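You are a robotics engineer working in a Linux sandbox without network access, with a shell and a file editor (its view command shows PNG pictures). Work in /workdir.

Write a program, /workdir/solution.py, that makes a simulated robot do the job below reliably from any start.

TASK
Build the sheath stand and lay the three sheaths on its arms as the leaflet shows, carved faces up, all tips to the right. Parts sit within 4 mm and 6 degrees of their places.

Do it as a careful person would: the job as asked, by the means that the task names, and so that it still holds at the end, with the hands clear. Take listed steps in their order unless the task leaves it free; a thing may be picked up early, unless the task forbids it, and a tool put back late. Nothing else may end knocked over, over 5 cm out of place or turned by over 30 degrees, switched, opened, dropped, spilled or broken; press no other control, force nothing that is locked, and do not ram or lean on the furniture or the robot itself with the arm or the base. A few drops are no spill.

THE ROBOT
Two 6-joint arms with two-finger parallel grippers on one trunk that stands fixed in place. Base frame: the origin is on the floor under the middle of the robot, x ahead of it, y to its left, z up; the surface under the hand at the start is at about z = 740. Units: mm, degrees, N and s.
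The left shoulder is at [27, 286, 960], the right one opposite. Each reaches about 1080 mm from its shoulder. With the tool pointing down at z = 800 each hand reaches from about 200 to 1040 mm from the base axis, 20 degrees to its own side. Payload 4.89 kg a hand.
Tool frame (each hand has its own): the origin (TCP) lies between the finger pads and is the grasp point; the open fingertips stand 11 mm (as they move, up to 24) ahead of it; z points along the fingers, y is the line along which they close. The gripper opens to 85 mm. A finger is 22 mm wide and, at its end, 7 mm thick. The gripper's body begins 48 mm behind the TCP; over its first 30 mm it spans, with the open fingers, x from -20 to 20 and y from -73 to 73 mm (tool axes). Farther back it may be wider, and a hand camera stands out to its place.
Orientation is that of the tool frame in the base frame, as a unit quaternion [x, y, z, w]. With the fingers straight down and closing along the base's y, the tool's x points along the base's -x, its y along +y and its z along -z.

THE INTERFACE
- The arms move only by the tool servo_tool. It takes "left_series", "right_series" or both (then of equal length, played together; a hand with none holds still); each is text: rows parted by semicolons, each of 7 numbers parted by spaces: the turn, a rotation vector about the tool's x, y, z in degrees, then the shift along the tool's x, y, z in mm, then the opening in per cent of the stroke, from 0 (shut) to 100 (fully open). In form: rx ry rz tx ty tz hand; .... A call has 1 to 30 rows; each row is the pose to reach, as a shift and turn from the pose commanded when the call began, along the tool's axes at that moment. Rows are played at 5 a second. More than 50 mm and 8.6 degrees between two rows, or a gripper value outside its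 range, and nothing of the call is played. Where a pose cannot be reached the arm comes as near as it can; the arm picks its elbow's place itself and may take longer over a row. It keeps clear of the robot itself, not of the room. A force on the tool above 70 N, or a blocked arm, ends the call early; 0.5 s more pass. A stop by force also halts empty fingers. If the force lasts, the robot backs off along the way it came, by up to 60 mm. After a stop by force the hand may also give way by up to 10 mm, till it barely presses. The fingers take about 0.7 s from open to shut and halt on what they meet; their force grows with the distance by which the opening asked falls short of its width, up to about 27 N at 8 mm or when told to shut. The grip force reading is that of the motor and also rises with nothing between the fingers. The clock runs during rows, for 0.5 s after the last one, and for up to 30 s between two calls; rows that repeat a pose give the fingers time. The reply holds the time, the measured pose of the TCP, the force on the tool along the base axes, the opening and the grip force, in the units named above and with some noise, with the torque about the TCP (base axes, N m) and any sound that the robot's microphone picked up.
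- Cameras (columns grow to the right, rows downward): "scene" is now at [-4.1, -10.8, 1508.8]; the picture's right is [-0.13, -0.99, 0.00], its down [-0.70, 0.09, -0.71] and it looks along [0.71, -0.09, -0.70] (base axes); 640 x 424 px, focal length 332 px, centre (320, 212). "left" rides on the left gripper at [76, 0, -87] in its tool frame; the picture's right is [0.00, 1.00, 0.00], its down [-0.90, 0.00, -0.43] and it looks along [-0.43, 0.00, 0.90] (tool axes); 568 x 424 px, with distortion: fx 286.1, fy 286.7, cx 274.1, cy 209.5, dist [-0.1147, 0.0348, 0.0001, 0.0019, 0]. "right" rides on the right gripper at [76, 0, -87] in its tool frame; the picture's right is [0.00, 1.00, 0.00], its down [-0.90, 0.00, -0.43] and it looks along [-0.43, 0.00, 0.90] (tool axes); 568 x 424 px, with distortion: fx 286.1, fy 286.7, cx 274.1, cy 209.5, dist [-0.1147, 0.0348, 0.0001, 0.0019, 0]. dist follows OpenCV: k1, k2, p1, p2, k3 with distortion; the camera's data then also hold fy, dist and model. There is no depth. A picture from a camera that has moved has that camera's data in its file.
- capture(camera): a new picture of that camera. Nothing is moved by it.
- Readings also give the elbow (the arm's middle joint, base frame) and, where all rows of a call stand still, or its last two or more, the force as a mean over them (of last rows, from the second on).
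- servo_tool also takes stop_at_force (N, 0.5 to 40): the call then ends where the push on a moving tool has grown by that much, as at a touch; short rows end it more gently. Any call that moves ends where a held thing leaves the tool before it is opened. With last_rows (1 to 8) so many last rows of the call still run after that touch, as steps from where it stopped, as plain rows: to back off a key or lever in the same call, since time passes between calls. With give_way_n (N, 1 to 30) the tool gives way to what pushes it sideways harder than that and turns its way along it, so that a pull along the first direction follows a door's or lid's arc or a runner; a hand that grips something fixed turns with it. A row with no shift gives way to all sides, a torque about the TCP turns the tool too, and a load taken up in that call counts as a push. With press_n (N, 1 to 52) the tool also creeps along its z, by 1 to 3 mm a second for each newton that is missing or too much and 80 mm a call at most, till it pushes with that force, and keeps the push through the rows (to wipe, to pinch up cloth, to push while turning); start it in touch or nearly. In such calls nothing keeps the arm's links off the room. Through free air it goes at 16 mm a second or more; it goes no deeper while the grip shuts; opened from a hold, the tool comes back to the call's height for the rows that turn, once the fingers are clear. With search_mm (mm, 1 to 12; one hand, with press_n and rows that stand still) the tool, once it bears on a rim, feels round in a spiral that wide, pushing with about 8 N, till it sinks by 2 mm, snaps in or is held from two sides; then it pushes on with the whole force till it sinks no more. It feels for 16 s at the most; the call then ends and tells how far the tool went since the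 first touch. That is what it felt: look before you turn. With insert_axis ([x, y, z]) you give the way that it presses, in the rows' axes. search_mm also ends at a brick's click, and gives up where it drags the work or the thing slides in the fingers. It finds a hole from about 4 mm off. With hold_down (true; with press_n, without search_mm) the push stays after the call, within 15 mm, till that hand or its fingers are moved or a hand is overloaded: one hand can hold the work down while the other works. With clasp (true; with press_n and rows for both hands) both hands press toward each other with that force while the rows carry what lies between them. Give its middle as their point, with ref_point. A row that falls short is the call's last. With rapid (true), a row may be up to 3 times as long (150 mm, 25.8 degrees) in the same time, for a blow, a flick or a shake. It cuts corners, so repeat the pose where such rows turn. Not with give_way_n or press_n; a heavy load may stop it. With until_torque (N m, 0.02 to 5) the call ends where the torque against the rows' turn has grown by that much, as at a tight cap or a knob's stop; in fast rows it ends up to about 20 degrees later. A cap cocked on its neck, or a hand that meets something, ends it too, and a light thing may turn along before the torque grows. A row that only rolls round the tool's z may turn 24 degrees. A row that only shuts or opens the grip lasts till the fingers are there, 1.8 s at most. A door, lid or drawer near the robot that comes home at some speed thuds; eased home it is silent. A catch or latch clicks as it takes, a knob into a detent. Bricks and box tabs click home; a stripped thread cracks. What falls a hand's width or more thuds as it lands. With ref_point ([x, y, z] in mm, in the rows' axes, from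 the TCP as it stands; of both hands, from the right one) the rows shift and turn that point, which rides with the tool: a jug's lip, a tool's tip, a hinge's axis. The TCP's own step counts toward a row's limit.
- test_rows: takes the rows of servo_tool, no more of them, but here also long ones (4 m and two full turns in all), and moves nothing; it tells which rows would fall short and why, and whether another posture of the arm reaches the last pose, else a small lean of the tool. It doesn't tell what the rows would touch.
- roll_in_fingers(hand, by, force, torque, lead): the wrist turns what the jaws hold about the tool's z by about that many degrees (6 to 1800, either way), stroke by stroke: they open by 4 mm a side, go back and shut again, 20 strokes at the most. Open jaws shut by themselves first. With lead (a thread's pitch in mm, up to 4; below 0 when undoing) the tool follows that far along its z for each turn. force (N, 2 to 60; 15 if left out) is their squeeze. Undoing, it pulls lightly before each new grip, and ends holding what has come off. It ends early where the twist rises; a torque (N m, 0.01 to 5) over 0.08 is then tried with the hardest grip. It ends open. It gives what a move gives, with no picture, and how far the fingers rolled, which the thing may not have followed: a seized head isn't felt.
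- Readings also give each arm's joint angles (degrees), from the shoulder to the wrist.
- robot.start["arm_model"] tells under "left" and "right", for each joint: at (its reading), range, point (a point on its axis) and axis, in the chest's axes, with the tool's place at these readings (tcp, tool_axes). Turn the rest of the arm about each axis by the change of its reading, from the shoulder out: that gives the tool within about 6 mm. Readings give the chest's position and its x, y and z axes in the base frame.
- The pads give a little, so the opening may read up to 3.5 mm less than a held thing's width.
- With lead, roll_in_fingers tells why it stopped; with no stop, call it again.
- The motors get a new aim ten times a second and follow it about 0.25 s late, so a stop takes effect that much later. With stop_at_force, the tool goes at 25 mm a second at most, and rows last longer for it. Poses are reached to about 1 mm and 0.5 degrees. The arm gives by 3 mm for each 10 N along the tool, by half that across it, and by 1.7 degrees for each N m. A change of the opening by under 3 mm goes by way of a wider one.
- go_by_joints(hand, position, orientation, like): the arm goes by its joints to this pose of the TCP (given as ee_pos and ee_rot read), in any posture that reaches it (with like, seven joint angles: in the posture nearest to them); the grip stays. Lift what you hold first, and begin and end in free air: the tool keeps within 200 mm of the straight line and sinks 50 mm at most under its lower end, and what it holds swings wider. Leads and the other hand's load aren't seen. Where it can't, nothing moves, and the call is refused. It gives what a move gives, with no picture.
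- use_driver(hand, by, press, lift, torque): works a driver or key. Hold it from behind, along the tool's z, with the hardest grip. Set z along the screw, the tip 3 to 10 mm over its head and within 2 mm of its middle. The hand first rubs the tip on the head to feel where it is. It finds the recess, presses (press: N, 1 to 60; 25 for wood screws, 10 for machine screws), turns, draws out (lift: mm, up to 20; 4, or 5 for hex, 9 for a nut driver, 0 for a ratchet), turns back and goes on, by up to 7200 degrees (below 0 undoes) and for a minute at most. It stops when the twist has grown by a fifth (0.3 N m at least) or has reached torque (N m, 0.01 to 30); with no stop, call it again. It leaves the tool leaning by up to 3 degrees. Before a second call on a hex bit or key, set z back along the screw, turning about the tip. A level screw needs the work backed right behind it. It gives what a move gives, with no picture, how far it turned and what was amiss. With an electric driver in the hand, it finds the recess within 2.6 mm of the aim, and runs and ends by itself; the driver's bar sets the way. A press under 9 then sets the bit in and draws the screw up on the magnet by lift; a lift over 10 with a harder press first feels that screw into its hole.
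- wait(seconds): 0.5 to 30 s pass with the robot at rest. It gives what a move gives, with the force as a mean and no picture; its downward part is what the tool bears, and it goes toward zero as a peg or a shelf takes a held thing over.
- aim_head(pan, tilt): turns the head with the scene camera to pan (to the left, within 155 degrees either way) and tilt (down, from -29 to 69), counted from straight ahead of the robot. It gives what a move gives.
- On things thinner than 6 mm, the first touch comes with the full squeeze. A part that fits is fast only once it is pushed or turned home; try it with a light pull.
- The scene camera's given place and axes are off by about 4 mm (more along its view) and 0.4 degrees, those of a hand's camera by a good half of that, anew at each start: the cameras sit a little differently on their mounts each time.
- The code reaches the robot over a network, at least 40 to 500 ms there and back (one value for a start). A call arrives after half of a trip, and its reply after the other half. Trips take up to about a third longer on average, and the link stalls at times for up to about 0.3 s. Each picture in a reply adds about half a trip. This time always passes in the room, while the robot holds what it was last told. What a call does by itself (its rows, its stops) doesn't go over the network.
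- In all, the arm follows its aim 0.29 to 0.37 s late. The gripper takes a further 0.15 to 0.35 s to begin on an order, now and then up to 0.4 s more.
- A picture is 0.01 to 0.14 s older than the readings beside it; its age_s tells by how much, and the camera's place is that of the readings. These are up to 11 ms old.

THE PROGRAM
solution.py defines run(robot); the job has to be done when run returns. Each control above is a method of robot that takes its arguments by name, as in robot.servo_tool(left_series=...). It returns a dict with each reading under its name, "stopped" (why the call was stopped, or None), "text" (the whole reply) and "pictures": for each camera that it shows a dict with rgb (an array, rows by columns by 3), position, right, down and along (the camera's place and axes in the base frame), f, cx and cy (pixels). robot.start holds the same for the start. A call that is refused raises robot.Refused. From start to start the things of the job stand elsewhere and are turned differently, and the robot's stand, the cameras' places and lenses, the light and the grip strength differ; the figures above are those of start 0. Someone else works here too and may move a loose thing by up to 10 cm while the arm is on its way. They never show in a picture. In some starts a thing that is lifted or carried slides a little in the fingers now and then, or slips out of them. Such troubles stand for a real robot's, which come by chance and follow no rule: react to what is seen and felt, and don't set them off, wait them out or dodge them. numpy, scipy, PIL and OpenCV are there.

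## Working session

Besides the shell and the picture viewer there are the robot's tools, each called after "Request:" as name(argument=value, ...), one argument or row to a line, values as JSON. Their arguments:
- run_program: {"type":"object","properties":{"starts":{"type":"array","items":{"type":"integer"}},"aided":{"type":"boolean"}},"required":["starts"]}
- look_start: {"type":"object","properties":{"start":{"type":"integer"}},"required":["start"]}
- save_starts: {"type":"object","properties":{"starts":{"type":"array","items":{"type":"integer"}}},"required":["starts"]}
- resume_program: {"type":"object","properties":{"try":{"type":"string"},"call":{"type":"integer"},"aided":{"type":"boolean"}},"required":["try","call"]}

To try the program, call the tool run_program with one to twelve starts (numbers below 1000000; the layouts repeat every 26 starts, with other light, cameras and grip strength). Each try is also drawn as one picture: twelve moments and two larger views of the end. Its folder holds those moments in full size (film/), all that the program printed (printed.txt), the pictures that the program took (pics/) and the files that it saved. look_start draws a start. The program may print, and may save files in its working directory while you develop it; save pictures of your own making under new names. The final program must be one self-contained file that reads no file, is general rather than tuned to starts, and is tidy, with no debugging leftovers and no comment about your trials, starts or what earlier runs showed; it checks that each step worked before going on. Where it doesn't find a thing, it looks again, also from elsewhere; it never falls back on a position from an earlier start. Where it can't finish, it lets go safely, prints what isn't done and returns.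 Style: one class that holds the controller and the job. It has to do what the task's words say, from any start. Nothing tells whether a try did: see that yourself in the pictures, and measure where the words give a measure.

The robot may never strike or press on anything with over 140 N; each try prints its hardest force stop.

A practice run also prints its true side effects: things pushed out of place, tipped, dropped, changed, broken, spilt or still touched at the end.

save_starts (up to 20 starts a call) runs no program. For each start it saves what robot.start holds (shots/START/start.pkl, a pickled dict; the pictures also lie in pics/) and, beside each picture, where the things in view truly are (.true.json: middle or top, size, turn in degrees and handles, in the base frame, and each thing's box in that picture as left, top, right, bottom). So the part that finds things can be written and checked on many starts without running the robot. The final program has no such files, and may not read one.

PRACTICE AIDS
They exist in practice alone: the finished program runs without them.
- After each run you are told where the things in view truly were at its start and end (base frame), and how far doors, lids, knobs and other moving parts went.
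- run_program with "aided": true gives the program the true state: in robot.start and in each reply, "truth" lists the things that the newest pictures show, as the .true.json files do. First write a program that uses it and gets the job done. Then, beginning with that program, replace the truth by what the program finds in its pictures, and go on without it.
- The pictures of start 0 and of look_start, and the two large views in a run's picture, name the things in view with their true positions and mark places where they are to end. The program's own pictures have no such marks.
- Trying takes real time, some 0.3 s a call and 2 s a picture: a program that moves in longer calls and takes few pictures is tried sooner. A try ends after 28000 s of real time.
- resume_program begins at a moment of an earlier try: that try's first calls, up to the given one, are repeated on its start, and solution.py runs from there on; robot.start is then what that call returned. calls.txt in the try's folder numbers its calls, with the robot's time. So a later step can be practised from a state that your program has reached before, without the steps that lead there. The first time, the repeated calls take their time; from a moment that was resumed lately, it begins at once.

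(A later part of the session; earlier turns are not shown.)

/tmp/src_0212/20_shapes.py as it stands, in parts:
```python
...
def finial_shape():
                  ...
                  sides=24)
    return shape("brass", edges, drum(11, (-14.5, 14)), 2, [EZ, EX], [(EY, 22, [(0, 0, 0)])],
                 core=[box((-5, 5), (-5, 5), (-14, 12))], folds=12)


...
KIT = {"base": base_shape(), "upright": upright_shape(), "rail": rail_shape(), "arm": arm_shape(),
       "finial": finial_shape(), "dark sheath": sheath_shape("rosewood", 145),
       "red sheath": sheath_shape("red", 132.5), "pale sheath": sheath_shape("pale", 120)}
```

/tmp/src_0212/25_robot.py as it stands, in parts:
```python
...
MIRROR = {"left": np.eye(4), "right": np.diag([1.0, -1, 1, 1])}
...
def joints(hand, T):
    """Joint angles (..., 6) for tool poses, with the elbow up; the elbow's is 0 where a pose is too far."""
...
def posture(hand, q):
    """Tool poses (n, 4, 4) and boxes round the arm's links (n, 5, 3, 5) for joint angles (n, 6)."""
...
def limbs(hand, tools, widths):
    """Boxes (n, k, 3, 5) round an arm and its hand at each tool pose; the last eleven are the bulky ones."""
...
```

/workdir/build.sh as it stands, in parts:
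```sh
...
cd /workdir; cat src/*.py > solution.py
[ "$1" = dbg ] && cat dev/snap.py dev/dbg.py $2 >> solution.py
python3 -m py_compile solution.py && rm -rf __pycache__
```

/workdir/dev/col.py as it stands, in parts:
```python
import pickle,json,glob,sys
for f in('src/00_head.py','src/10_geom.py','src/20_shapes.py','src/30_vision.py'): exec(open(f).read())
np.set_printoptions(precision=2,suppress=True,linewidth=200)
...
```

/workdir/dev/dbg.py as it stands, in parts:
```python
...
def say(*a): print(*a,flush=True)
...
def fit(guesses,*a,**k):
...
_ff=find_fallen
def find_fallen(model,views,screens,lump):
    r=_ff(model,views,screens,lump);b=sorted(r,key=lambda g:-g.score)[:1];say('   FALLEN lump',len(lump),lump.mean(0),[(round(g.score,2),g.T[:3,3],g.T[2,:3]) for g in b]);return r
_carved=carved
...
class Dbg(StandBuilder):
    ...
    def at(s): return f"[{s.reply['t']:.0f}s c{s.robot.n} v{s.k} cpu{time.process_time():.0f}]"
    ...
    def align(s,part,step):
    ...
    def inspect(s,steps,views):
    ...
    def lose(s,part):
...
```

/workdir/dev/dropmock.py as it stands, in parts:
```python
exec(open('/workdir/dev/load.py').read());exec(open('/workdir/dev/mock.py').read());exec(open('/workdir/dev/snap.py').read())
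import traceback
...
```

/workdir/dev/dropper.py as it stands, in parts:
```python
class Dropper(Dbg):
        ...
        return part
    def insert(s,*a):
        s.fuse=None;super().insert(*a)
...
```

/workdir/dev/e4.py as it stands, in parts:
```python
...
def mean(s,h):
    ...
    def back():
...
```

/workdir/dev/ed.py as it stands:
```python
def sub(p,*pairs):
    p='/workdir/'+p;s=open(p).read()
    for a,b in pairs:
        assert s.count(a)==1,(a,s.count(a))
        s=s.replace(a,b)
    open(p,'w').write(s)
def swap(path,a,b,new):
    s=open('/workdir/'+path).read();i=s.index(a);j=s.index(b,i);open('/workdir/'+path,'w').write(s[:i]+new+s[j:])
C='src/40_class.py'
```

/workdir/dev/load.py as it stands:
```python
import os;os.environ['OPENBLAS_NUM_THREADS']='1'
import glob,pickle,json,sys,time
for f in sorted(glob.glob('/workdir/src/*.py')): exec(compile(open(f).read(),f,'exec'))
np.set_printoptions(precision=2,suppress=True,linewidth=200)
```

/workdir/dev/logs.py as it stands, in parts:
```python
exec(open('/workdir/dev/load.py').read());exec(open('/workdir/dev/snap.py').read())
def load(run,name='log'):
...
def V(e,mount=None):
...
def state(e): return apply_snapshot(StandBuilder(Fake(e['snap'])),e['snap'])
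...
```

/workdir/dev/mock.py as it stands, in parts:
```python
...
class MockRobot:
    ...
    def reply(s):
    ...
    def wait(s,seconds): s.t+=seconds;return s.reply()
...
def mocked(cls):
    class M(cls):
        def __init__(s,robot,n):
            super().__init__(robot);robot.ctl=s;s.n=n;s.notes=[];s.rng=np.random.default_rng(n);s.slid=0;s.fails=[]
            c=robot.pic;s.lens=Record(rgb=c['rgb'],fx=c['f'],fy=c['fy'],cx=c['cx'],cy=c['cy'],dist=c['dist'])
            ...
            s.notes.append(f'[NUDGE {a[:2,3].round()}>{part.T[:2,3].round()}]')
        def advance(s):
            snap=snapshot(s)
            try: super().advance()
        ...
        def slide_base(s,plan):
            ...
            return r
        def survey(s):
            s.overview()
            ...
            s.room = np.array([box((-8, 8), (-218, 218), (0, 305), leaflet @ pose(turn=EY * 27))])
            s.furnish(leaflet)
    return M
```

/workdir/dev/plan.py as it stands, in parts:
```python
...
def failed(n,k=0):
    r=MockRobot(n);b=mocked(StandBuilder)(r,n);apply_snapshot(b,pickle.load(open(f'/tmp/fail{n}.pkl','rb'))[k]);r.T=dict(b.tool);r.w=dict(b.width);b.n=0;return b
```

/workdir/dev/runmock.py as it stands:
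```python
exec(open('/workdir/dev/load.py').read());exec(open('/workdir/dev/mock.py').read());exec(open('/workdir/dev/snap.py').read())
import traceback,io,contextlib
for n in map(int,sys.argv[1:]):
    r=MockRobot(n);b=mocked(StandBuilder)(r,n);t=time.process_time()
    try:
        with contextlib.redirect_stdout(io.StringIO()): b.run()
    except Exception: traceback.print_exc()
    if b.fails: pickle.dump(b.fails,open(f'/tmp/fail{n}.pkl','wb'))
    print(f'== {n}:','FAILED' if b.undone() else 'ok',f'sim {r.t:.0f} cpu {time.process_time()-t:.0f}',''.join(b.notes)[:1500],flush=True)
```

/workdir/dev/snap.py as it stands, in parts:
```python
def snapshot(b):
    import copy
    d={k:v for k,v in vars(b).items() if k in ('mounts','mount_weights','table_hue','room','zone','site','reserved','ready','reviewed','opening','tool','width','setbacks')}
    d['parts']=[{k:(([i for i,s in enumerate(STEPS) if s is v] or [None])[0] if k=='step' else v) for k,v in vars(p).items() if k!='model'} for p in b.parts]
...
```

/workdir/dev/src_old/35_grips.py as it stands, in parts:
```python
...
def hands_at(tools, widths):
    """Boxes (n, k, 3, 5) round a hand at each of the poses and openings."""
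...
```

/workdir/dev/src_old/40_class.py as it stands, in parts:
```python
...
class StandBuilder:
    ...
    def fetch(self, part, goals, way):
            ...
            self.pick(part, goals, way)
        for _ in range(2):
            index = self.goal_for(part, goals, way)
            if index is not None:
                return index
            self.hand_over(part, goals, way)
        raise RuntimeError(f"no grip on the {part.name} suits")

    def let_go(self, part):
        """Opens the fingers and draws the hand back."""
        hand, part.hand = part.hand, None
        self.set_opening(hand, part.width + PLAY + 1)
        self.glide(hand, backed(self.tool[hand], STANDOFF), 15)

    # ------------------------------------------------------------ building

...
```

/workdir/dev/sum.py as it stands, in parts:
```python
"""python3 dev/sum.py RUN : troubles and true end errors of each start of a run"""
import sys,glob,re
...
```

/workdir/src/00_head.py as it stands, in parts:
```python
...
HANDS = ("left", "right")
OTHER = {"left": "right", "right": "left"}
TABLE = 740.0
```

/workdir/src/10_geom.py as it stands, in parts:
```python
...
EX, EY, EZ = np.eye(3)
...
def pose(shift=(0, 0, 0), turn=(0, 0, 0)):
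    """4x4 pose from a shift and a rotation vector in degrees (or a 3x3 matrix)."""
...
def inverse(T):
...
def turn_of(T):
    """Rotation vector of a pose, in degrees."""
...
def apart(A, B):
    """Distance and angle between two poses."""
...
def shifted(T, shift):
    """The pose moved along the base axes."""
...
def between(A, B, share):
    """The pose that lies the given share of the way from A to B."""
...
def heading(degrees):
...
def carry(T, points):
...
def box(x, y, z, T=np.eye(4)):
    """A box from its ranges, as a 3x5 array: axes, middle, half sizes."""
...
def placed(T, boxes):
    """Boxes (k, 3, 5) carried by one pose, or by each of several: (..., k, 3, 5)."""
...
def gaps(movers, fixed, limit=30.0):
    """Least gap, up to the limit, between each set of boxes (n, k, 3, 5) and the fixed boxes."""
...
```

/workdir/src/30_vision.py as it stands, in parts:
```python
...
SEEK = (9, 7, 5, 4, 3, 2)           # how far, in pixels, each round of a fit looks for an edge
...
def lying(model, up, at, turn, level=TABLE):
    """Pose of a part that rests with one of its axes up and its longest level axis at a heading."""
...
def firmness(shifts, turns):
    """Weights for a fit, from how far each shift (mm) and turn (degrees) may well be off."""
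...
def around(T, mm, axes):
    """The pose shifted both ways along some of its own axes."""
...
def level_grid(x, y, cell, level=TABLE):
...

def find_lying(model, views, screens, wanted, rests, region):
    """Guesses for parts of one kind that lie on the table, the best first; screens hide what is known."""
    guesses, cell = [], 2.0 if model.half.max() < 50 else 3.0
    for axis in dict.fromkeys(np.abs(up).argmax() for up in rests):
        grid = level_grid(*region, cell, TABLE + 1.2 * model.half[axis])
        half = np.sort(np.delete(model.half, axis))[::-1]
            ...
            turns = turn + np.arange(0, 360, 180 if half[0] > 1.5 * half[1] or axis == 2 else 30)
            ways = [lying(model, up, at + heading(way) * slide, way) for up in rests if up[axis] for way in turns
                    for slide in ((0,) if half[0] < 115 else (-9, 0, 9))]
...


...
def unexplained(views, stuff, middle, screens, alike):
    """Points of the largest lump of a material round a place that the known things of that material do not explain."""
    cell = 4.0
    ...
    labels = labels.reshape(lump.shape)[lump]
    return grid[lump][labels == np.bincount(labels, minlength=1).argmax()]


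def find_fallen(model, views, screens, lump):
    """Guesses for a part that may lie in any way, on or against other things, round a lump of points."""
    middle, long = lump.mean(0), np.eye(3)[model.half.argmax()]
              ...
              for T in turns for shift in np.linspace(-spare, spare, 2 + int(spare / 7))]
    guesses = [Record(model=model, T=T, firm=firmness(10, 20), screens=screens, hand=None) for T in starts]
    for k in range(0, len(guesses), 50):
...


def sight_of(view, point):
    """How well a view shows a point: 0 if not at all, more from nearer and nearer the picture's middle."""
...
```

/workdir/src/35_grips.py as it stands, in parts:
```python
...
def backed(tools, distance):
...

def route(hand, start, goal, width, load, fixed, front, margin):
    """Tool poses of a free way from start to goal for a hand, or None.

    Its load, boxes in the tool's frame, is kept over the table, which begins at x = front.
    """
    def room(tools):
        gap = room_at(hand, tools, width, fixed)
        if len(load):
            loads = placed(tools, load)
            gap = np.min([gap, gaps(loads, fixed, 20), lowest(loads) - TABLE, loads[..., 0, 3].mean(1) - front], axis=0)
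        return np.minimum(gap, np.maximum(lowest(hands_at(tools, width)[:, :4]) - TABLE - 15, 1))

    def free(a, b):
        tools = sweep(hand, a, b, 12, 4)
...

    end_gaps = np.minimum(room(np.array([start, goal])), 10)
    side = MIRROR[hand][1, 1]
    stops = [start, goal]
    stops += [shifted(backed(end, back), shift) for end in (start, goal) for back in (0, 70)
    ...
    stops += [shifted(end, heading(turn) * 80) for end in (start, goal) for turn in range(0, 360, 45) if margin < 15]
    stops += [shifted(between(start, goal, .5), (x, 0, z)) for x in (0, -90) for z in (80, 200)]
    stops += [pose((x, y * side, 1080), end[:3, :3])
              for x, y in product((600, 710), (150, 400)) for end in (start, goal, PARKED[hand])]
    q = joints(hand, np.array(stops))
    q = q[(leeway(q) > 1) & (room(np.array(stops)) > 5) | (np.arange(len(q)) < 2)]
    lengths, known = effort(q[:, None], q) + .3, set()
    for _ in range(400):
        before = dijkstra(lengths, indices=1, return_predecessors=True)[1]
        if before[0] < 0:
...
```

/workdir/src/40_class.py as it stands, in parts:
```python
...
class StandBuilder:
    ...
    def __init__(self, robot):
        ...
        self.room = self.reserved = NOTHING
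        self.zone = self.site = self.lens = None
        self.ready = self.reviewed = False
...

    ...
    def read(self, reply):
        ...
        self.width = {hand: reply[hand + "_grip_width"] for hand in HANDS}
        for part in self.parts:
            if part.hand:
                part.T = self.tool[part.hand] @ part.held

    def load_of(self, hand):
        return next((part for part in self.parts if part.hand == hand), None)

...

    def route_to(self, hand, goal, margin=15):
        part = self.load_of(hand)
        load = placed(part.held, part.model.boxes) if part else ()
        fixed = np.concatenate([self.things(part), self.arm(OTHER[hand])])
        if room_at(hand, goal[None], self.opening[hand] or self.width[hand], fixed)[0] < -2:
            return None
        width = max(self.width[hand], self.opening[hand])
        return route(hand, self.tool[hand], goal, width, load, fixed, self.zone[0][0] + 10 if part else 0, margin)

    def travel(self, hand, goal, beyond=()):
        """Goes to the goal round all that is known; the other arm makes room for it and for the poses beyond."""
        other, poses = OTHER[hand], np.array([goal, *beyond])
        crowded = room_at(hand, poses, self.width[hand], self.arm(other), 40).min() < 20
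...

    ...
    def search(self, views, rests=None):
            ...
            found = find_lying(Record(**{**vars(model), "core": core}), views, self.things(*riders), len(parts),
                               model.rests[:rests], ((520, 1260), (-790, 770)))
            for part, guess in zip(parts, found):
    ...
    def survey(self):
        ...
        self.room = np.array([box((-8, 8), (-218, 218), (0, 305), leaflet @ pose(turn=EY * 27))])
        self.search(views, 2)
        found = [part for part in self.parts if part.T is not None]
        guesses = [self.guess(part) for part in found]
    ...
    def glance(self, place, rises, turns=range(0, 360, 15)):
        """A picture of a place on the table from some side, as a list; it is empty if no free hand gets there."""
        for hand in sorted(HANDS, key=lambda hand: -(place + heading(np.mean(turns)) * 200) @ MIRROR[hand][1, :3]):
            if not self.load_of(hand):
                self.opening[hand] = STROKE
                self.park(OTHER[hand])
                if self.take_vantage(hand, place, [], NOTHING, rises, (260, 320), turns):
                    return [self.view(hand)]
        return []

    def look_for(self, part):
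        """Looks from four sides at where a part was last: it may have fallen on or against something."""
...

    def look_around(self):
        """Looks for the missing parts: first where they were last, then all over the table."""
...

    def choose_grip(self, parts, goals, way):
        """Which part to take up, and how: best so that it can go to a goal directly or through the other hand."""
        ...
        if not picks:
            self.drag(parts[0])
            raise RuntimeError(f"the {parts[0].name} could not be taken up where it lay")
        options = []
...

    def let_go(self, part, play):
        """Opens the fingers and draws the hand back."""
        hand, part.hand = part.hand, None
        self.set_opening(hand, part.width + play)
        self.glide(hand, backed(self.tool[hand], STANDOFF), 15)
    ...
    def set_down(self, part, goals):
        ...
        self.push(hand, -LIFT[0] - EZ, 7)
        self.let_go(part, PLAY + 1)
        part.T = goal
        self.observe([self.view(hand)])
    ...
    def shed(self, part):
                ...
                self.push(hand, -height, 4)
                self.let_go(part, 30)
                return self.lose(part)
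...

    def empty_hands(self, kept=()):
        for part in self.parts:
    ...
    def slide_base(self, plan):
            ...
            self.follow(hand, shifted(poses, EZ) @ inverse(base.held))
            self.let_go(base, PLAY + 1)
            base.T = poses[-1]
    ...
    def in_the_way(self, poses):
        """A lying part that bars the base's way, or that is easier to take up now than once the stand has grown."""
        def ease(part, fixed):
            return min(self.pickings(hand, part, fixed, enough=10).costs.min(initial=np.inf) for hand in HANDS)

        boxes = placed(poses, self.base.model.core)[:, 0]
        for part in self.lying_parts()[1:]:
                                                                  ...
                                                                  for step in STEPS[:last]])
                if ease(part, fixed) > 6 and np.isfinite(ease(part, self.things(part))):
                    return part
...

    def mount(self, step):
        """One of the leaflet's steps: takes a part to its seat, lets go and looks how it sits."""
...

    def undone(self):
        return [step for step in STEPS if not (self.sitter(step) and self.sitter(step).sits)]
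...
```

```bash
cd /workdir; rm -rf /tmp/src_0405; cp -r src /tmp/src_0405; cat > /tmp/e.py <<'EOF'
exec(open('/workdir/dev/ed.py').read())
G='src/35_grips.py';Vn='src/30_vision.py'
# 1. loaded routes
sub(G,('''    Its load, boxes in the tool's frame, is kept over the table, which begins at x = front.
    """''','''    Its load, boxes in the tool's frame, is kept over the table, which begins at x = front. As far as
    can be it goes low, and along a lane between the table's edge and the stand, where a fall does least harm.
    """'''),
('''    side = MIRROR[hand][1, 1]
''','''    side, lane, halfway = MIRROR[hand][1, 1], front + 140, between(start, goal, .5)
'''),
('''shifted(between(start, goal, .5), (x, 0, z))''','''shifted(halfway, (x, 0, z))'''),
('''    q = joints(hand, np.array(stops))
''','''    for turned, end, height in product((start, halfway, goal), (start, goal), (45, 90)) if len(load) else ():
        boxes, y = placed(turned, load), placed(end, load)[:, 1, 3].mean()
        floor = lowest(np.concatenate([boxes, hands_at(turned, width)]))
        stops.append(shifted(turned, np.subtract((lane, y, TABLE + height), (*boxes[:, :2, 3].mean(0), floor))))
    q = joints(hand, np.array(stops))
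'''),
('''    for _ in range(400):
''','''    if len(load):
        loads = placed(posture(hand, np.linspace(q[:, None], q[None], 7)[1::2].reshape(-1, 6))[0], load)
        peril = np.abs(lowest(loads) - TABLE) / 100 * (1 + ((loads[..., 0, 3].mean(1) - lane) / 100) ** 2)
        lengths *= 1 + peril.reshape(3, len(q), len(q)).mean(0)
    for _ in range(900):
'''))
# 2. slips
sub(C,('''        for part in self.parts:
            if part.hand and self.width[part.hand] < part.width - 6:
                self.lose(part)
                raise RuntimeError(f"the {part.name} slipped out of the fingers")
        return self.reply["stopped"]
''','''        stopped = self.reply["stopped"]
        for part in self.parts:
            if part.hand and self.width[part.hand] < part.width - 3:
                self.read(self.robot.wait(seconds=.7))
                part.width = self.width[part.hand]
                if part.width < 4:
                    self.lose(part)
                    raise RuntimeError(f"the {part.name} slipped out of the fingers")
        return stopped
'''),
('''            if not self.load_of(hand):
                self.set_opening(hand, max(self.opening[hand], 25))
                self.park(hand)
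''','''            if not self.load_of(hand):
                clear, fixed = backed(self.tool[hand], STANDOFF), np.concatenate([self.things(), self.arm(OTHER[hand])])
                if self.opening[hand] == 0 and room_at(hand, clear[None], 25, fixed)[0] > 2:
                    self.glide(hand, clear, 15)
                self.set_opening(hand, max(self.opening[hand], 25))
                self.park(hand)
'''),
('''        """A picture of a place on the table from some side, as a list; it is empty if no free hand gets there."""
''','''        """A picture of a place on the table from some side, as a list; it is empty if no free hand gets there."""
        stand = NOTHING if self.base.T is None else box((-125, 125), (-70, 70), (0, 240), self.base.T)[None]
'''),
('''self.take_vantage(hand, place, [], NOTHING, rises, (260, 320), turns)''','''self.take_vantage(hand, place, [], stand, rises, (260, 320), turns)'''))
# 3. mount
swap(C,'    def mount(self, step):','    def undone(self):','''    def bring(self, part, step, seat, fetched):
        """Takes a held part to its seat, while the other hand watches. Returns False if its grip no longer serves."""
        hand, fitting, aim = part.hand, step.joint, seat @ step.joint.lean

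        def tool(shift):
            return self.frame_of(step) @ shifted(aim, shift) @ inverse(part.held)

        tools = [tool(shift) for shift in (0, *fitting.way)]
        if fetched:
            self.travel(hand, tools[-1], tools)
        busy = np.concatenate(limbs(hand, np.array([backed(tools[0], STANDOFF), *tools]), part.width + PLAY))
        target = carry(self.frame_of(step) @ shifted(aim, fitting.way[0]), fitting.tips.mean(0))
        self.take_vantage(OTHER[hand], target, [part, *self.hosts_of(step)], busy)
        self.align(part, step)
        if self.goal_for(part, (self.frame_of(step) @ aim)[None], fitting.way @ self.base.T[:3, :3].T) is None:
            return False
        for shift in fitting.way[:0:-1] if fetched and len(fitting.way) > 2 else ():
            self.glide(hand, tool(shift), 10)
        try:
            self.insert(part, step, aim)
        except RuntimeError:
            for shift in fitting.way if part.hand else ():
                self.glide(hand, tool(shift), 5)
            raise
        return True

    def mount(self, step):
        """One of the leaflet's steps: takes a part to its seat, lets go and looks how it sits.

        A part that slips out close to its seat may have dropped into it, and is looked for there first.
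        """
        fitting, part, self.reviewed = step.joint, self.sitter(step), False
        way, fetched = fitting.way @ self.base.T[:3, :3].T, part is None
        if fetched:
            seats = step.seat @ KIT[step.name].twins
            loose = [part for part in self.parts if part.name == step.name and part.step is None]
            part, index = self.fetch(loose, self.frame_of(step) @ seats @ fitting.lean, way)
            if index is None:
                self.put_aside(part, carry(self.base.T, -EY * 220))
                raise RuntimeError(f"the {part.name} had to be laid down for another grip")
            seat = seats[index]
        else:
            seat = part.seat
            self.regrip(part, step, way)
        place = self.frame_of(step) @ seat
        try:
            if not self.bring(part, step, seat, fetched):
                return
        except RuntimeError:
            if part.T is None and np.linalg.norm(part.last - place[:3, 3]) < 80:
                part.T, part.seat, part.step, part.sits = place, seat, step, False
            raise
        self.let_go(part, fitting.release)
        part.seat, part.step, part.sits = seat, step, True
        self.inspect([step], [self.view(hand) for hand in HANDS])

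''')
# 4. finding
sub(Vn,('def find_lying(model, views, screens, wanted, rests, region):\n    """Guesses for parts of one kind that lie on the table,','def find_lying(model, views, screens, wanted, rests, region, level=TABLE):\n    """Guesses for parts of one kind that lie flat on a level,'),
('grid = level_grid(*region, cell, TABLE + 1.2 * model.half[axis])','grid = level_grid(*region, cell, level + 1.2 * model.half[axis])'),
('lying(model, up, at + heading(way) * slide, way) for up','lying(model, up, at + heading(way) * slide, way, level) for up'),
('''    """Points of the largest lump of a material round a place that the known things of that material do not explain."""''',
 '''    """The largest lumps of a material round a place that the known things of that material do not explain."""'''),
('''    return grid[lump][labels == np.bincount(labels, minlength=1).argmax()]
''','''    sizes = np.bincount(labels, minlength=1)
    return [grid[lump][labels == label] for label in np.argsort(-sizes)[:3] if sizes[label] > 12]
'''))
swap(Vn,'''    guesses = [Record(model=model, T=T, firm=firmness(10, 20)''','def sight_of','''    for _ in range(2):
        guesses = [Record(model=model, T=T, firm=firmness(10, 20), screens=screens, hand=None) for T in starts]
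        for k in range(0, len(guesses), 50):
            fit(guesses[k:k + 50], views, (9, 9, *SEEK))
        boxes = placed(np.array([guess.T for guess in guesses]), model.boxes)
        possible = (gaps(boxes, screens) > -4) & (lowest(boxes) > TABLE - 4)
        best = sorted((guess for guess, fits in zip(guesses, possible) if fits and guess.sight > .3),
                      key=lambda guess: -guess.score)[:2]
        starts = [T @ pose(turn=long * roll) for guess in best for T in [guess.T, *around(guess.T, 7, np.eye(3))]
                  for roll in (0, -20, 20, 180)] or starts[:1]
    return best[:1]


''')
sub(Vn,('"""Guesses for a part that may lie in any way, on or against other things, round a lump of points."""','"""The best guess, if any, for a part that may lie in any way, on or against other things, round a lump of points."""'))
swap(C,'    def look_for(self, part):','    def look_around(self):','''    def find_astray(self, part, views, place):
        """Guesses for a part round a place that does not lie flat on the table: on the base, or propped on things."""
        screens, base, model = self.things(part), self.base, part.model
        alike = self.things(part, *(other for other in self.parts if other.model.stuff != model.stuff))
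        guesses = [guess for lump in unexplained(views, model.stuff, place, screens, alike)
                   for guess in find_fallen(model, views, screens, lump)]
        if base.T is not None and model.stuff != base.model.stuff:
            on_top = find_lying(model, views, self.things(part, base), 3, model.rests,
                                base.T[:2, 3, None] + (-170, 170), TABLE + 2 * base.model.half[2])
            guesses += [guess for guess in on_top
                        if (np.abs(carry(inverse(base.T), guess.T[:3, 3])) < base.model.half)[:2].all()]
        return guesses

    def look_for(self, part):
        """Looks from four sides at where a part was last: it may have fallen on or against something."""
        place = np.array([*part.last[:2], TABLE + 20])
        views = [view for turn, rises in ((110, (45, 55)), (180, (40, 50)), (180, (78, 88)), (250, (45, 55)))
                 for view in self.glance(place, rises, range(turn - 30, turn + 31, 15))]
        self.observe(views)
        if len(views) < 2 or part is self.base:
            return
        best = max(self.find_astray(part, views, place), key=lambda guess: guess.score, default=Record(score=0))
        flat = Record(score=SURE - .06)
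        if part.T is not None:
            flat = self.guess(part)
            fit([flat], views, (3, 2, 2))
        if best.score > flat.score + .06:
            part.T = best.T

''')
sub(C,('''model.rests[:rests], ((520, 1260), (-790, 770)))''','''model.rests[:rests], self.table)'''),
('self.zone = self.site = self.lens = None','self.table = self.zone = self.site = self.lens = None'),
('''        self.search(views, 2)
''','''        self.table = (520, 1260), leaflet[1, 3] + np.array([-690, 690])
        self.search(views, 2)
'''))
sub('dev/snap.py',("'room','zone'","'room','table','zone'"))
sub('dev/dbg.py',("r=_ff(model,views,screens,lump);","r=_ff(model,views,screens,lump);"))
EOF
python3 /tmp/e.py; python3 - <<'EOF'
import glob,json,numpy as np
# extent of the parts relative to the leaflet, from logs
import pickle
exec(open('/workdir/dev/logs.py').read())
for d in sorted(glob.glob('/workdir/runs/01[678]*')):
    try: m=load(d.split('/')[-1],'marks')[1]
    except Exception as e: print(d,e);continue
    s=m['snap'];ly=s['room'][0][1,3];lx=s['zone'][1][0]
    C=np.concatenate([carry(p['T'],KIT[p['name']].corners) for p in s['parts'] if p['T'] is not None])
    print(d.split('/')[-1],round(lx),round(ly),(C[:,:2].min(0)-(lx,ly)).round(),(C[:,:2].max(0)-(lx,ly)).round())
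EOF
```

```text
016_start0 1039 -80 [-441. -631.] [  0. 366.]
016_start22 1089 2 [-486. -417.] [ -0. 505.]
016_start6 1120 94 [-480. -475.] [  0. 514.]
016_start9 1041 1 [-424. -461.] [  0. 463.]
017_start27 1150 -209 [-453. -331.] [-42. 662.]
017_start29 1069 12 [-432. -587.] [-23. 534.]
017_start31 1026 40 [-420. -450.] [-10. 527.]
017_start33 1064 172 [-466. -560.] [-38. 477.]
017_start34 1060 20 [-459. -578.] [  1. 498.]
017_start36 1070 103 [-465. -569.] [-31. 444.]
017_start37 1068 35 [-454. -493.] [-36. 560.]
017_start38 1068 8 [-485. -555.] [-39. 485.]
017_start42 1056 88 [-453. -459.] [-30. 519.]
017_start46 1098 37 [-465. -334.] [-47. 498.]
017_start47 1062 84 [-452. -597.] [-29. 528.]
017_start51 1082 101 [-436. -678.] [ 77. 354.]
018_start52 1080 -74 [-480. -636.] [-40. 360.]
018_start53 1148 -213 [-452. -328.] [-42. 666.]
018_start54 1042 -28 [-438. -380.] [ 54. 592.]
018_start55 1066 13 [-430. -588.] [-29. 531.]
018_start56 1087 -90 [-441. -560.] [ -8. 421.]
018_start57 1024 40 [-419. -453.] [-10. 525.]
018_start58 1124 92 [-484. -474.] [ -3. 515.]
018_start59 1064 169 [-465. -555.] [-37. 482.]
```

```bash
cd /workdir; cat > /tmp/e.py <<'EOF'
exec(open('/workdir/dev/ed.py').read())
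G='src/35_grips.py';Vn='src/30_vision.py'
sub(G,('def route(hand, start, goal, width, load, fixed, front, margin):','def route(hand, start, goal, width, fixed, margin, load=(), front=0, lane=0):'),
('''can be it goes low, and along a lane between the table's edge and the stand, where a fall does least harm.''','''can be it goes low and along x = lane, where a fall does least harm.'''),
('side, lane, halfway = MIRROR[hand][1, 1], front + 140, between(start, goal, .5)','side, halfway = MIRROR[hand][1, 1], between(start, goal, .5)'))
swap(C,'    def route_to(self','    def travel(self','''    def route_to(self, hand, goal, margin=15):
        part, start, width = self.load_of(hand), self.tool[hand], max(self.width[hand], self.opening[hand])
        fixed = np.concatenate([self.things(part), self.arm(OTHER[hand])])
        if room_at(hand, goal[None], self.opening[hand] or self.width[hand], fixed)[0] < -2:
            return None
        if part is None:
            return route(hand, start, goal, width, fixed, margin)
        front = self.zone[0][0] + 10
        return route(hand, start, goal, width, fixed, margin, placed(part.held, part.model.boxes), front,
                     (front + self.site[0, 3]) / 2 - 15)

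''')
sub(C,('np.array([-690, 690])','np.array([-720, 700])'),
('            self.drag(parts[0])\n','            self.free_up(parts[0])\n'),
('''        def ease(part, fixed):
            return min(self.pickings(hand, part, fixed, enough=10).costs.min(initial=np.inf) for hand in HANDS)

''',''),
('if ease(part, fixed) > 6 and np.isfinite(ease(part, self.things(part))):','if self.bother(part, fixed) > 6 and np.isfinite(self.bother(part, self.things(part))):'),
('''    def choose_grip(self''','''    def bother(self, part, fixed):
        """How hard it is to take a part from the table; infinite if it cannot be done."""
        return min(self.pickings(hand, part, fixed, enough=10).costs.min(initial=np.inf) for hand in HANDS)

    def choose_grip(self'''),
('''    def empty_hands(self''','''    def shift_stand(self, move, fixed):
        """Slides the stand over the table, by the foot of an upright if it has one. Returns whether it could."""
        base, way = self.base, np.linspace(0, move, 6)
        for handle, hand in product(list(filter(None, map(self.sitter, STEPS[:2]))) or [base], HANDS):
            grips = grips_of(handle.name)
            tools = handle.T @ grips.tools
            costs = strain(hand, tools, grips.widths, way[:1], self.things(handle), (tools[:, 2, 3] - TABLE) / 20, 200)
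            costs = strain(hand, shifted(tools, move), grips.widths, -way[1:], fixed, costs)
            if np.isfinite(costs.min()):
                k = costs.argmin()
                self.opening[hand] = grips.widths[k] + PLAY
                self.travel(hand, backed(tools[k], STANDOFF), [tools[k], shifted(tools[k], move)])
                self.observe([self.view(hand)])
                self.close_on(hand, handle, handle.T, grips.tools[k], grips.widths[k])
                start, place, handle.hand = self.tool[hand], base.T, None
                self.servo(hand, straight(start, shifted(start, move), max(np.linalg.norm(move) / 29, 3)), stop_at_force=30)
                self.put(base, shifted(place, (self.tool[hand] - start)[:3, 3] * (1, 1, 0)))
                self.let_go(hand, handle, PLAY + 1)
                self.site, self.reserved = base.T, placed(pose(move), self.reserved)
                return True
        return False

    def free_up(self, part):
        """Makes room round a part that cannot be gripped: moves a neighbour or the stand, or else the part itself."""
        for other in self.lying_parts()[1:]:
            if (other is not part and apart(part.T, other.T)[0] < 250
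                    and np.isfinite(self.bother(part, self.things(part, other)) + self.bother(other, self.things(other)))):
                return self.put_aside(other)
        base, stand = self.base, [self.base] + [other for other in self.parts if other.step]
        rest, boxes = self.things(part, *stand), np.concatenate([placed(one.T, one.model.boxes) for one in stand])
        moves = np.array([heading(turn) * far for far in (40, 80, 130, 190) for turn in range(0, 360, 30)])
        ways = placed(slides(base.T, moves, 16)[:, :7], base.model.core)[:, :, 0]
        if part.T[2, 3] < TABLE + 28 and np.isfinite(self.bother(part, rest)):
            for move in moves[~grazes(ways, rest) & ~grazes(ways, placed(part.T, part.model.boxes))]:
                if (self.well_sited(shifted(base.T, move))
                        and self.bother(part, np.concatenate([rest, placed(pose(move), boxes)])) < 15
                        and self.shift_stand(move, self.things(*stand))):
                    return None
        return self.drag(part)

    def empty_hands(self'''),
('''    def let_go(self, part, play):
        """Opens the fingers and draws the hand back."""
        hand, part.hand = part.hand, None
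''','''    def let_go(self, hand, part, play):
        """Opens the fingers and draws the hand back."""
        part.hand = None
'''),
('''        self.let_go(part, PLAY + 1)
        part.T = goal''','''        self.let_go(hand, part, PLAY + 1)
        part.T = goal'''),
('self.let_go(part, 30)','self.let_go(hand, part, 30)'),
('self.let_go(base, PLAY + 1)','self.let_go(hand, base, PLAY + 1)'),
('self.let_go(part, fitting.release)','self.let_go(part.hand, part, fitting.release)'))
sub('src/20_shapes.py',('[(EY, 22, [(0, 0, 0)])],\n                 core','[(EY, 22, [(0, 0, 0)]), (EZ, 29, [(4, 0, 0)])],\n                 core'))
EOF
python3 /tmp/e.py; cat > dev/t.py <<'EOF'
exec(open('/workdir/dev/logs.py').read())
for run,ks,name,true in (('018_start58',range(150,153),'finial',(944,111,779)),('018_start57',range(23,27),'upright',(711,230,758))):
    L=load(run);b=state(L[ks[0]]);views=[V(L[k]) for k in ks]
    part=[p for p in b.parts if p.T is None][0];print(part.name,part.last)
    place=np.array([946,-31,760.]) if name=='finial' else np.array([*true[:2],760.])
    t=time.time()
    for g in b.find_astray(part,views,place): print(round(g.score,2),round(g.sight,2),g.T[:3,3],g.T[2,:3])
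    print(time.time()-t)
print({n:len(grips_of(n).costs) for n in KIT})
EOF
python3 dev/t.py
```

```text
finial None
0.24 1.0 [ 916.86 -201.73  780.65] [ 0.43 -0.6  -0.68]
0.69 1.0 [944.37 111.11 779.  ] [1. 0. 0.]
0.04 1.0 [877.55  57.91 782.5 ] [-0. -0.  1.]
7.599573373794556
upright None
0.75 1.0 [711.96 230.09 757.95] [ 0.95 -0.31  0.  ]
0.3 1.0 [744.74 -11.07 814.36] [ 0.15 -0.95 -0.27]
69.43461441993713
{'base': 56, 'upright': 436, 'rail': 570, 'arm': 578, 'finial': 1728, 'dark sheath': 536, 'red sheath': 538, 'pale sheath': 538}
```

```bash
cd /workdir; cat > /tmp/e.py <<'EOF'
exec(open('/workdir/dev/ed.py').read())
sub('dev/mock.py',('''        def advance(s):
''','''        def shift_stand(s,move,fixed):
            r=super().shift_stand(move,fixed);s.notes.append(f'[SHIFT {move[:2].round()} {r}]');return r
        def servo(s,hand,poses,**o):
            p=s.load_of(hand)
            if p and not o and len(poses)>3:
                P=np.array(poses)@p.held;s.high.append([len(P),np.maximum(P[:,2,3]-TABLE,0).sum(),((P[:,0,3]>s.base.T[0,3]-70)&(P[:,2,3]>840)).sum()])
            return super().servo(hand,poses,**o)
        def advance(s):
'''),('s.slid=0;','s.slid=0;s.high=[];'),
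("            s.furnish(leaflet)","            s.furnish(leaflet)"))
sub('dev/runmock.py',("cpu {time.process_time()-t:.0f}',","cpu {time.process_time()-t:.0f}','rows,height,over',np.sum(b.high,0),"))
sub('dev/dbg.py',('''    def survey(s):''','''    def shift_stand(s,move,fixed):
        say('   SHIFT',move,s.base.T[:3,3],s.at());r=super().shift_stand(move,fixed);say('   SHIFTED',r,s.base.T[:3,3],s.reply['stopped']);return r
    def survey(s):'''))
sub('dev/sum.py',('   NUDGE|','   NUDGE|   SHIFT|'))
sub('dev/dropper.py',('''    def insert(s,*a):''','''    def slide_base(s,*a):
        s.fuse=None;super().slide_base(*a)
    def insert(s,*a):'''))
EOF
python3 /tmp/e.py; mkdir -p /tmp/old/src; cp /tmp/src_0405/*.py /tmp/old/src/; sed -e 's#/workdir/src#/tmp/old/src#' dev/load.py > /tmp/old/load.py; sed -e 's#/workdir/dev/load.py#/tmp/old/load.py#' dev/runmock.py > /tmp/old/runmock.py
(timeout 560 python3 dev/runmock.py 0 2 6 9 22 > /tmp/m1.txt 2>&1 &  timeout 560 python3 /tmp/old/runmock.py 0 2 6 9 22 > /tmp/m2.txt 2>&1; wait); cut -c1-400 /tmp/m1.txt /tmp/m2.txt
```

```text
== 0: ok sim 647 cpu 81 rows,height,over [  460.   48641.15    64.  ]  arm:r(down 643,-240) arm:r(down 768,-465) bas:r(slid 890,-120,-100 by 74 tilt 0) upr:l>r upr:l>r rai:l>r arm:r arm:r arm:r arm:r arm:r arm:r fin:r fin:r dar:r-22>l40 red:r9>l-40 pal:r-23>l30
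== 2: ok sim 542 cpu 50 rows,height,over [  375.   41767.79    76.  ]  upr:l upr:l>r rai:l>r arm:l arm:r arm:l arm:r arm:l arm:r fin:l fin:l dar:r-23>l40 red:r-23>l30 pal:r-22>l30
== 6: ok sim 672 cpu 69 rows,height,over [  505.   48698.19    84.  ]  arm:r(down 692,-167) red:r-12(down 842,-467) bas:l(slid 875,-40,-30 by -114 tilt 30) arm:l(down 667,-42) bas:l(slid 890,-0,-90 by -60 tilt 10) upr:l upr:l>r rai:l>r arm:l arm:r arm:l arm:r arm:l arm:r fin:l fin:l dar:r-22>l40 red:r-23>l30 pal:r-22>l30
== 9: ok sim 636 cpu 86 rows,height,over [  480.   48489.05    73.  ]  arm:r(down 619,-224) arm:r(down 644,-124) red:r-12(down 819,-524) bas:r(slid 860,-100,-100 by 141 tilt 10) upr:l upr:l>r rai:l>r arm:l arm:r arm:r arm:r arm:l arm:r fin:l fin:l dar:r-23>l30 red:r-23>l30 pal:r-23>l30
== 22: ok sim 566 cpu 56 rows,height,over [  431.   46716.72    68.  ]  bas:l(slid 890,-20,-90 by 115 tilt 40) upr:l upr:l>r rai:l>r arm:l arm:r arm:l arm:r arm:l arm:r fin:l fin:l dar:r9>l-40 red:r-33>l30 pal:r-23>l30
== 0: ok sim 651 cpu 74 rows,height,over [  447.   54845.99    90.  ]  arm:r(down 643,-240) arm:r(down 768,-465) bas:r(slid 890,-120,-100 by 74 tilt 0) upr:l>r upr:l>r rai:l>r arm:r arm:r arm:r arm:r arm:r arm:r fin:r fin:r dar:r-22>l40 red:r9>l-40 pal:r-23>l30
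== 2: ok sim 539 cpu 54 rows,height,over [  368.   50989.81    98.  ]  upr:l upr:l>r rai:l>r arm:l arm:r arm:l arm:r arm:l arm:r fin:l fin:l dar:r-23>l40 red:r-23>l30 pal:r-22>l30
== 6: ok sim 673 cpu 75 rows,height,over [  502.   56859.51   107.  ]  arm:r(down 692,-167) red:r-12(down 842,-467) bas:l(slid 875,-40,-30 by -114 tilt 30) arm:l(down 667,-42) bas:l(slid 890,-0,-90 by -60 tilt 10) upr:l upr:l>r rai:l>r arm:l arm:r arm:l arm:r arm:l arm:r fin:l fin:l dar:r-22>l40 red:r-23>l30 pal:r-22>l30
== 9: ok sim 642 cpu 85 rows,height,over [  476.   55060.33   117.  ]  arm:r(down 619,-224) arm:r(down 644,-124) red:r-12(down 819,-524) bas:r(slid 860,-100,-100 by 141 tilt 10) upr:l upr:l>r rai:l>r arm:l arm:r arm:r arm:r arm:l arm:r fin:l fin:l dar:r-23>l30 red:r-23>l30 pal:r-23>l30
== 22: ok sim 567 cpu 49 rows,height,over [  432.   54847.56    97.  ]  bas:l(slid 890,-20,-90 by 115 tilt 40) upr:l upr:l>r rai:l>r arm:l arm:r arm:l arm:r arm:l arm:r fin:l fin:l dar:r9>l-40 red:r-33>l30 pal:r-23>l30
```

```bash
cd /workdir; cat dev/dropmock.py; cat > dev/awk.py <<'EOF'
"""python3 dev/awk.py a b kind: a part lands awkwardly round the half-built stand"""
exec(open('/workdir/dev/load.py').read());exec(open('/workdir/dev/mock.py').read());exec(open('/workdir/dev/snap.py').read())
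import traceback,io,contextlib
for n in range(int(sys.argv[1]),int(sys.argv[2])):
    rng=np.random.default_rng(n);name=sys.argv[3].replace('_',' ')
    r=MockRobot(n%26);b=mocked(StandBuilder)(r,n%26);t=time.process_time();b.survey()
    lx,ly=b.zone[1][0],b.room[0][1,3]
    if not b.well_sited(b.base.T): b.base.T=pose((min(rng.uniform(850,900),lx-130),rng.uniform(-100,100),754),EZ*(-90+rng.uniform(-10,10)))
    k=rng.choice([i for i,s in enumerate(STEPS) if s.name==name])
    for st in STEPS[:k]:
        p=[p for p in b.parts if p.name==st.name and p.step is None][0];p.seat,p.step,p.sits,p.T=st.seat,st,True,b.base.T@st.seat
    b.site=b.base.T;b.ready=True;b.reserved=np.array([box((-190, 190), (-150, 300), (-14, 200), b.site)])
    loose=[p for p in b.parts if p.name==name and p.step is None];part=loose[0]
    for p in b.parts[1:]:
        if p.step is None and p is not part and (p.name==name or gaps(placed(p.T,p.model.boxes)[None],b.reserved)[0]<0): p.T=pose((0,0,-900));p.name='x';p.seat=np.eye(4)@pose((0,0,-2000))
    where=rng.choice(['edge','behind','top'],p=[.4,.35,.25])
    for _ in range(99999):
        up=part.model.rests[rng.integers(len(part.model.rests))] if name!='finial' else EX
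        at=b.base.T[:3,3]+rng.uniform(-260,260,3);turn=rng.uniform(0,360) if rng.random()<.4 else turn_of(b.base.T)[2]+90*rng.integers(4)+rng.normal(0,5)
        P=lying(part.model,up,at,turn,TABLE+28*(where=='top'));B=placed(P,part.model.boxes)[None];loc=carry(inverse(b.base.T),P[:3,3])
        g=gaps(B,b.things(part))[0];gb=gaps(B,placed(b.base.T,b.base.model.core))[0]
        if g<-.01 or P[0,3]>lx or P[0,3]<b.zone[0][0]+30: continue
        if where=='edge' and gb<4 or where=='behind' and loc[1]>70 and abs(loc[0])<190 and (rng.random()<.1 or gaps(B,b.room)[0]<4) or where=='top' and abs(loc[0])<120 and abs(loc[1])<65: break
    part.T=P
    for it in range(6):
        if b.sitter(STEPS[k]): break
        try:
            with contextlib.redirect_stdout(io.StringIO()): b.advance()
        except RuntimeError: b.setbacks+=1;b.recover()
    if b.fails: pickle.dump(b.fails,open(f'/tmp/fail{n}.pkl','wb'))
    import re
    print(f'== {n}:','ok    ' if b.sitter(STEPS[k]) else 'FAILED',where,k,loc[:2].round(),'at',P[:2,3].round(),'lx',round(lx),f'cpu {time.process_time()-t:.0f}',re.sub(r"\n   !!|\['.*?\]\n  |the \w+ could not be taken up where it lay",'|',''.join(b.notes))[:300],flush=True)
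EOF
(timeout 560 python3 dev/awk.py 0 24 finial > /tmp/m1.txt 2>&1 &  timeout 560 python3 dev/awk.py 30 50 arm > /tmp/m2.txt 2>&1; wait); cut -c1-330 /tmp/m1.txt /tmp/m2.txt
```

```text
exec(open('/workdir/dev/load.py').read());exec(open('/workdir/dev/mock.py').read());exec(open('/workdir/dev/snap.py').read())
import traceback
def case(seed,names):
    rng=np.random.default_rng(seed);n=int(rng.choice([2,4,5,13,14,15,17,18,19,23,24,25]))
    r=MockRobot(n);b=mocked(StandBuilder)(r,n);b.survey();b.site=b.base.T;b.ready=True
    b.reserved=np.array([box((-190, 190), (-150, 300), (-14, 200), b.site)])
    name=rng.choice(names);step=rng.choice([s for s in STEPS if name in s.name])
    for s in STEPS[:step.number]:
        p=b.parts[s.number+1];p.step=s;p.seat=s.seat;p.T=b.base.T@s.seat;p.sits=True
    for s in STEPS[step.number+1:]:
        if s.name==step.name: b.parts[s.number+1].name='x';b.parts[s.number+1].model=KIT[s.name]
    p=b.parts[step.number+1];ups=[u for u in p.model.rests[1:]]
    while True:
        at=b.base.T[:2,3]+rng.uniform((-260,-330),(80,330));up=ups[rng.integers(len(ups))];T=lying(p.model,up,at,rng.uniform(0,360))
        if gaps(placed(T,p.model.boxes)[None],b.things(p))[0]>1 and T[0,3]>b.zone[0][0]: break
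    p.T=T
    for h in HANDS: b.park(h)
    t=time.process_time();msg='ok'
    try:
        for k in range(5):
            if b.sitter(step): break
            b.mount(step)
        else: msg='LOOP'
    except RuntimeError as e: msg=f'FAIL {e} {[f.name for f in traceback.extract_tb(e.__traceback__)][1:]}'
    print(seed,n,step.number,step.name,up,carry(inverse(b.base.T),T[:3,3]).round(0),'gap',gaps(placed(T,p.model.boxes)[None],b.things(p))[0].round(0),''.join(b.notes),msg,f'cpu {time.process_time()-t:.0f}',flush=True)
    return b,p,step
if len(sys.argv)>3:
  for seed in range(int(sys.argv[1]),int(sys.argv[2])): case(seed,sys.argv[3:])
== 0: FAILED top 9 [38.  6.] at [882. -85.] lx 1058 cpu 12 [NUDGE [882. -85.]>[882. -85.]]|| | [NUDGE [882. -85.]>[882. -85.]]|| | [NUDGE [882. -85.]>[882. -85.]]|| | [NUDGE [882. -85.]>[882. -85.]]|| | [NUDGE [882. -85.]>[882. -85.]]|| | [NUDGE [882. -85.]>[882. -85.]]|| | 
== 1: ok     edge 10 [141.  19.] at [877. -52.] lx 1138 cpu 52  fin:r(down 698,314)|the finial had to be laid down for another grip |  fin:l
== 2: ok     edge 10 [-142.   25.] at [929. 114.] lx 1044 cpu 3  upr:l[SHIFT [-35. -20.] True]|| |  fin:l
== 3: ok     edge 10 [-143.    0.] at [839.  89.] lx 1076 cpu 4  fin:l
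== 4: ok     behind 10 [182. 166.] at [1071. -282.] lx 1087 cpu 2  fin:r
== 5: ok     top 10 [106.  35.] at [873.   8.] lx 1046 cpu 42  fin:r(down 656,164)|the finial had to be laid down for another grip |  fin:r
Traceback (most recent call last):
  File "/workdir/dev/awk.py", line 28, in <module>
    with contextlib.redirect_stdout(io.StringIO()): b.advance()
                                                    ~~~~~~~~~^^
  File "<string>", line 96, in advance
  File "/workdir/src/40_class.py", line 962, in advance
    self.mount(step)
    ~~~~~~~~~~^^^^^^
  File "/workdir/src/40_class.py", line 921, in mount
    part, index = self.fetch(loose, self.frame_of(step) @ seats @ fitting.lean, way)
                  ~~~~~~~~~~^^^^^^^^^^^^^^^^^^^^^^^^^^^^^^^^^^^^^^^^^^^^^^^^^^^^^^^^
  File "/workdir/src/40_class.py", line 541, in fetch
    part = next((part for part in parts if part.hand), None) or self.pick(parts, goals, way)
                                                                ~~~~~~~~~^^^^^^^^^^^^^^^^^^^
  File "/workdir/src/40_class.py", line 490, in pick
    part, hand, grip, width = self.choose_grip(parts, goals, way)
                              ~~~~~~~~~~~~~~~~^^^^^^^^^^^^^^^^^^^
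  File "/workdir/src/40_class.py", line 431, in choose_grip
    self.free_up(parts[0])
    ~~~~~~~~~~~~^^^^^^^^^^
  File "/workdir/src/40_class.py", line 673, in free_up
    return self.drag(part)
           ~~~~~~~~~^^^^^^
  File "<string>", line 84, in drag
  File "/workdir/src/40_class.py", line 626, in drag
    self.travel(hand, backed(tool, STANDOFF), [tool, shifted(tool, move)])
    ~~~~~~~~~~~^^^^^^^^^^^^^^^^^^^^^^^^^^^^^^^^^^^^^^^^^^^^^^^^^^^^^^^^^^^
  File "<string>", line 80, in travel
  File "/workdir/src/40_class.py", line 152, in travel
    raise RuntimeError(f"no free way for the {hand} arm")
RuntimeError: no free way for the left arm

During handling of the above exception, another exception occurred:

Traceback (most recent call last):
  File "/workdir/dev/awk.py", line 29, in <module>
    except RuntimeError: b.setbacks+=1;b.recover()
                                       ~~~~~~~~~^^
  File "/workdir/src/40_class.py", line 970, in recover
    self.glide(hand, clear, 15)
    ~~~~~~~~~~^^^^^^^^^^^^^^^^^
  File "/workdir/src/40_class.py", line 112, in glide
    self.follow(hand, straight(self.tool[hand], goal, mm, 5) + [goal])
    ~~~~~~~~~~~^^^^^^^^^^^^^^^^^^^^^^^^^^^^^^^^^^^^^^^^^^^^^^^^^^^^^^^
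  File "/workdir/src/40_class.py", line 105, in follow
    stopped = self.servo(hand, poses[:30])
  File "<string>", line 93, in servo
  File "/workdir/src/40_class.py", line 89, in servo
    self.read(self.robot.servo_tool(**{hand + "_series": series}, **options))
              ~~~~~~~~~~~~~~~~~~~~~^^^^^^^^^^^^^^^^^^^^^^^^^^^^^^^^^^^^^^^^^
  File "<string>", line 49, in servo_tool
AttributeError: 'MockRobot' object has no attribute 'closing'
Traceback (most recent call last):
  File "/workdir/dev/awk.py", line 28, in <module>
    with contextlib.redirect_stdout(io.StringIO()): b.advance()
                                                    ~~~~~~~~~^^
  File "<string>", line 96, in advance
  File "/workdir/src/40_class.py", line 962, in advance
    self.mount(step)
    ~~~~~~~~~~^^^^^^
  File "/workdir/src/40_class.py", line 921, in mount
    part, index = self.fetch(loose, self.frame_of(step) @ seats @ fitting.lean, way)
                  ~~~~~~~~~~^^^^^^^^^^^^^^^^^^^^^^^^^^^^^^^^^^^^^^^^^^^^^^^^^^^^^^^^
  File "/workdir/src/40_class.py", line 541, in fetch
    part = next((part for part in parts if part.hand), None) or self.pick(parts, goals, way)
                                                                ~~~~~~~~~^^^^^^^^^^^^^^^^^^^
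  File "/workdir/src/40_class.py", line 490, in pick
    part, hand, grip, width = self.choose_grip(parts, goals, way)
                              ~~~~~~~~~~~~~~~~^^^^^^^^^^^^^^^^^^^
  File "/workdir/src/40_class.py", line 431, in choose_grip
    self.free_up(parts[0])
    ~~~~~~~~~~~~^^^^^^^^^^
  File "/workdir/src/40_class.py", line 673, in free_up
    return self.drag(part)
           ~~~~~~~~~^^^^^^
  File "<string>", line 84, in drag
  File "/workdir/src/40_class.py", line 626, in drag
    self.travel(hand, backed(tool, STANDOFF), [tool, shifted(tool, move)])
    ~~~~~~~~~~~^^^^^^^^^^^^^^^^^^^^^^^^^^^^^^^^^^^^^^^^^^^^^^^^^^^^^^^^^^^
  File "<string>", line 80, in travel
  File "/workdir/src/40_class.py", line 153, in travel
    self.follow(hand, way + [goal])
    ~~~~~~~~~~~^^^^^^^^^^^^^^^^^^^^
  File "/workdir/src/40_class.py", line 105, in follow
    stopped = self.servo(hand, poses[:30])
  File "<string>", line 93, in servo
  File "/workdir/src/40_class.py", line 89, in servo
    self.read(self.robot.servo_tool(**{hand + "_series": series}, **options))
              ~~~~~~~~~~~~~~~~~~~~~^^^^^^^^^^^^^^^^^^^^^^^^^^^^^^^^^^^^^^^^^
  File "<string>", line 49, in servo_tool
AttributeError: 'MockRobot' object has no attribute 'closing'
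```

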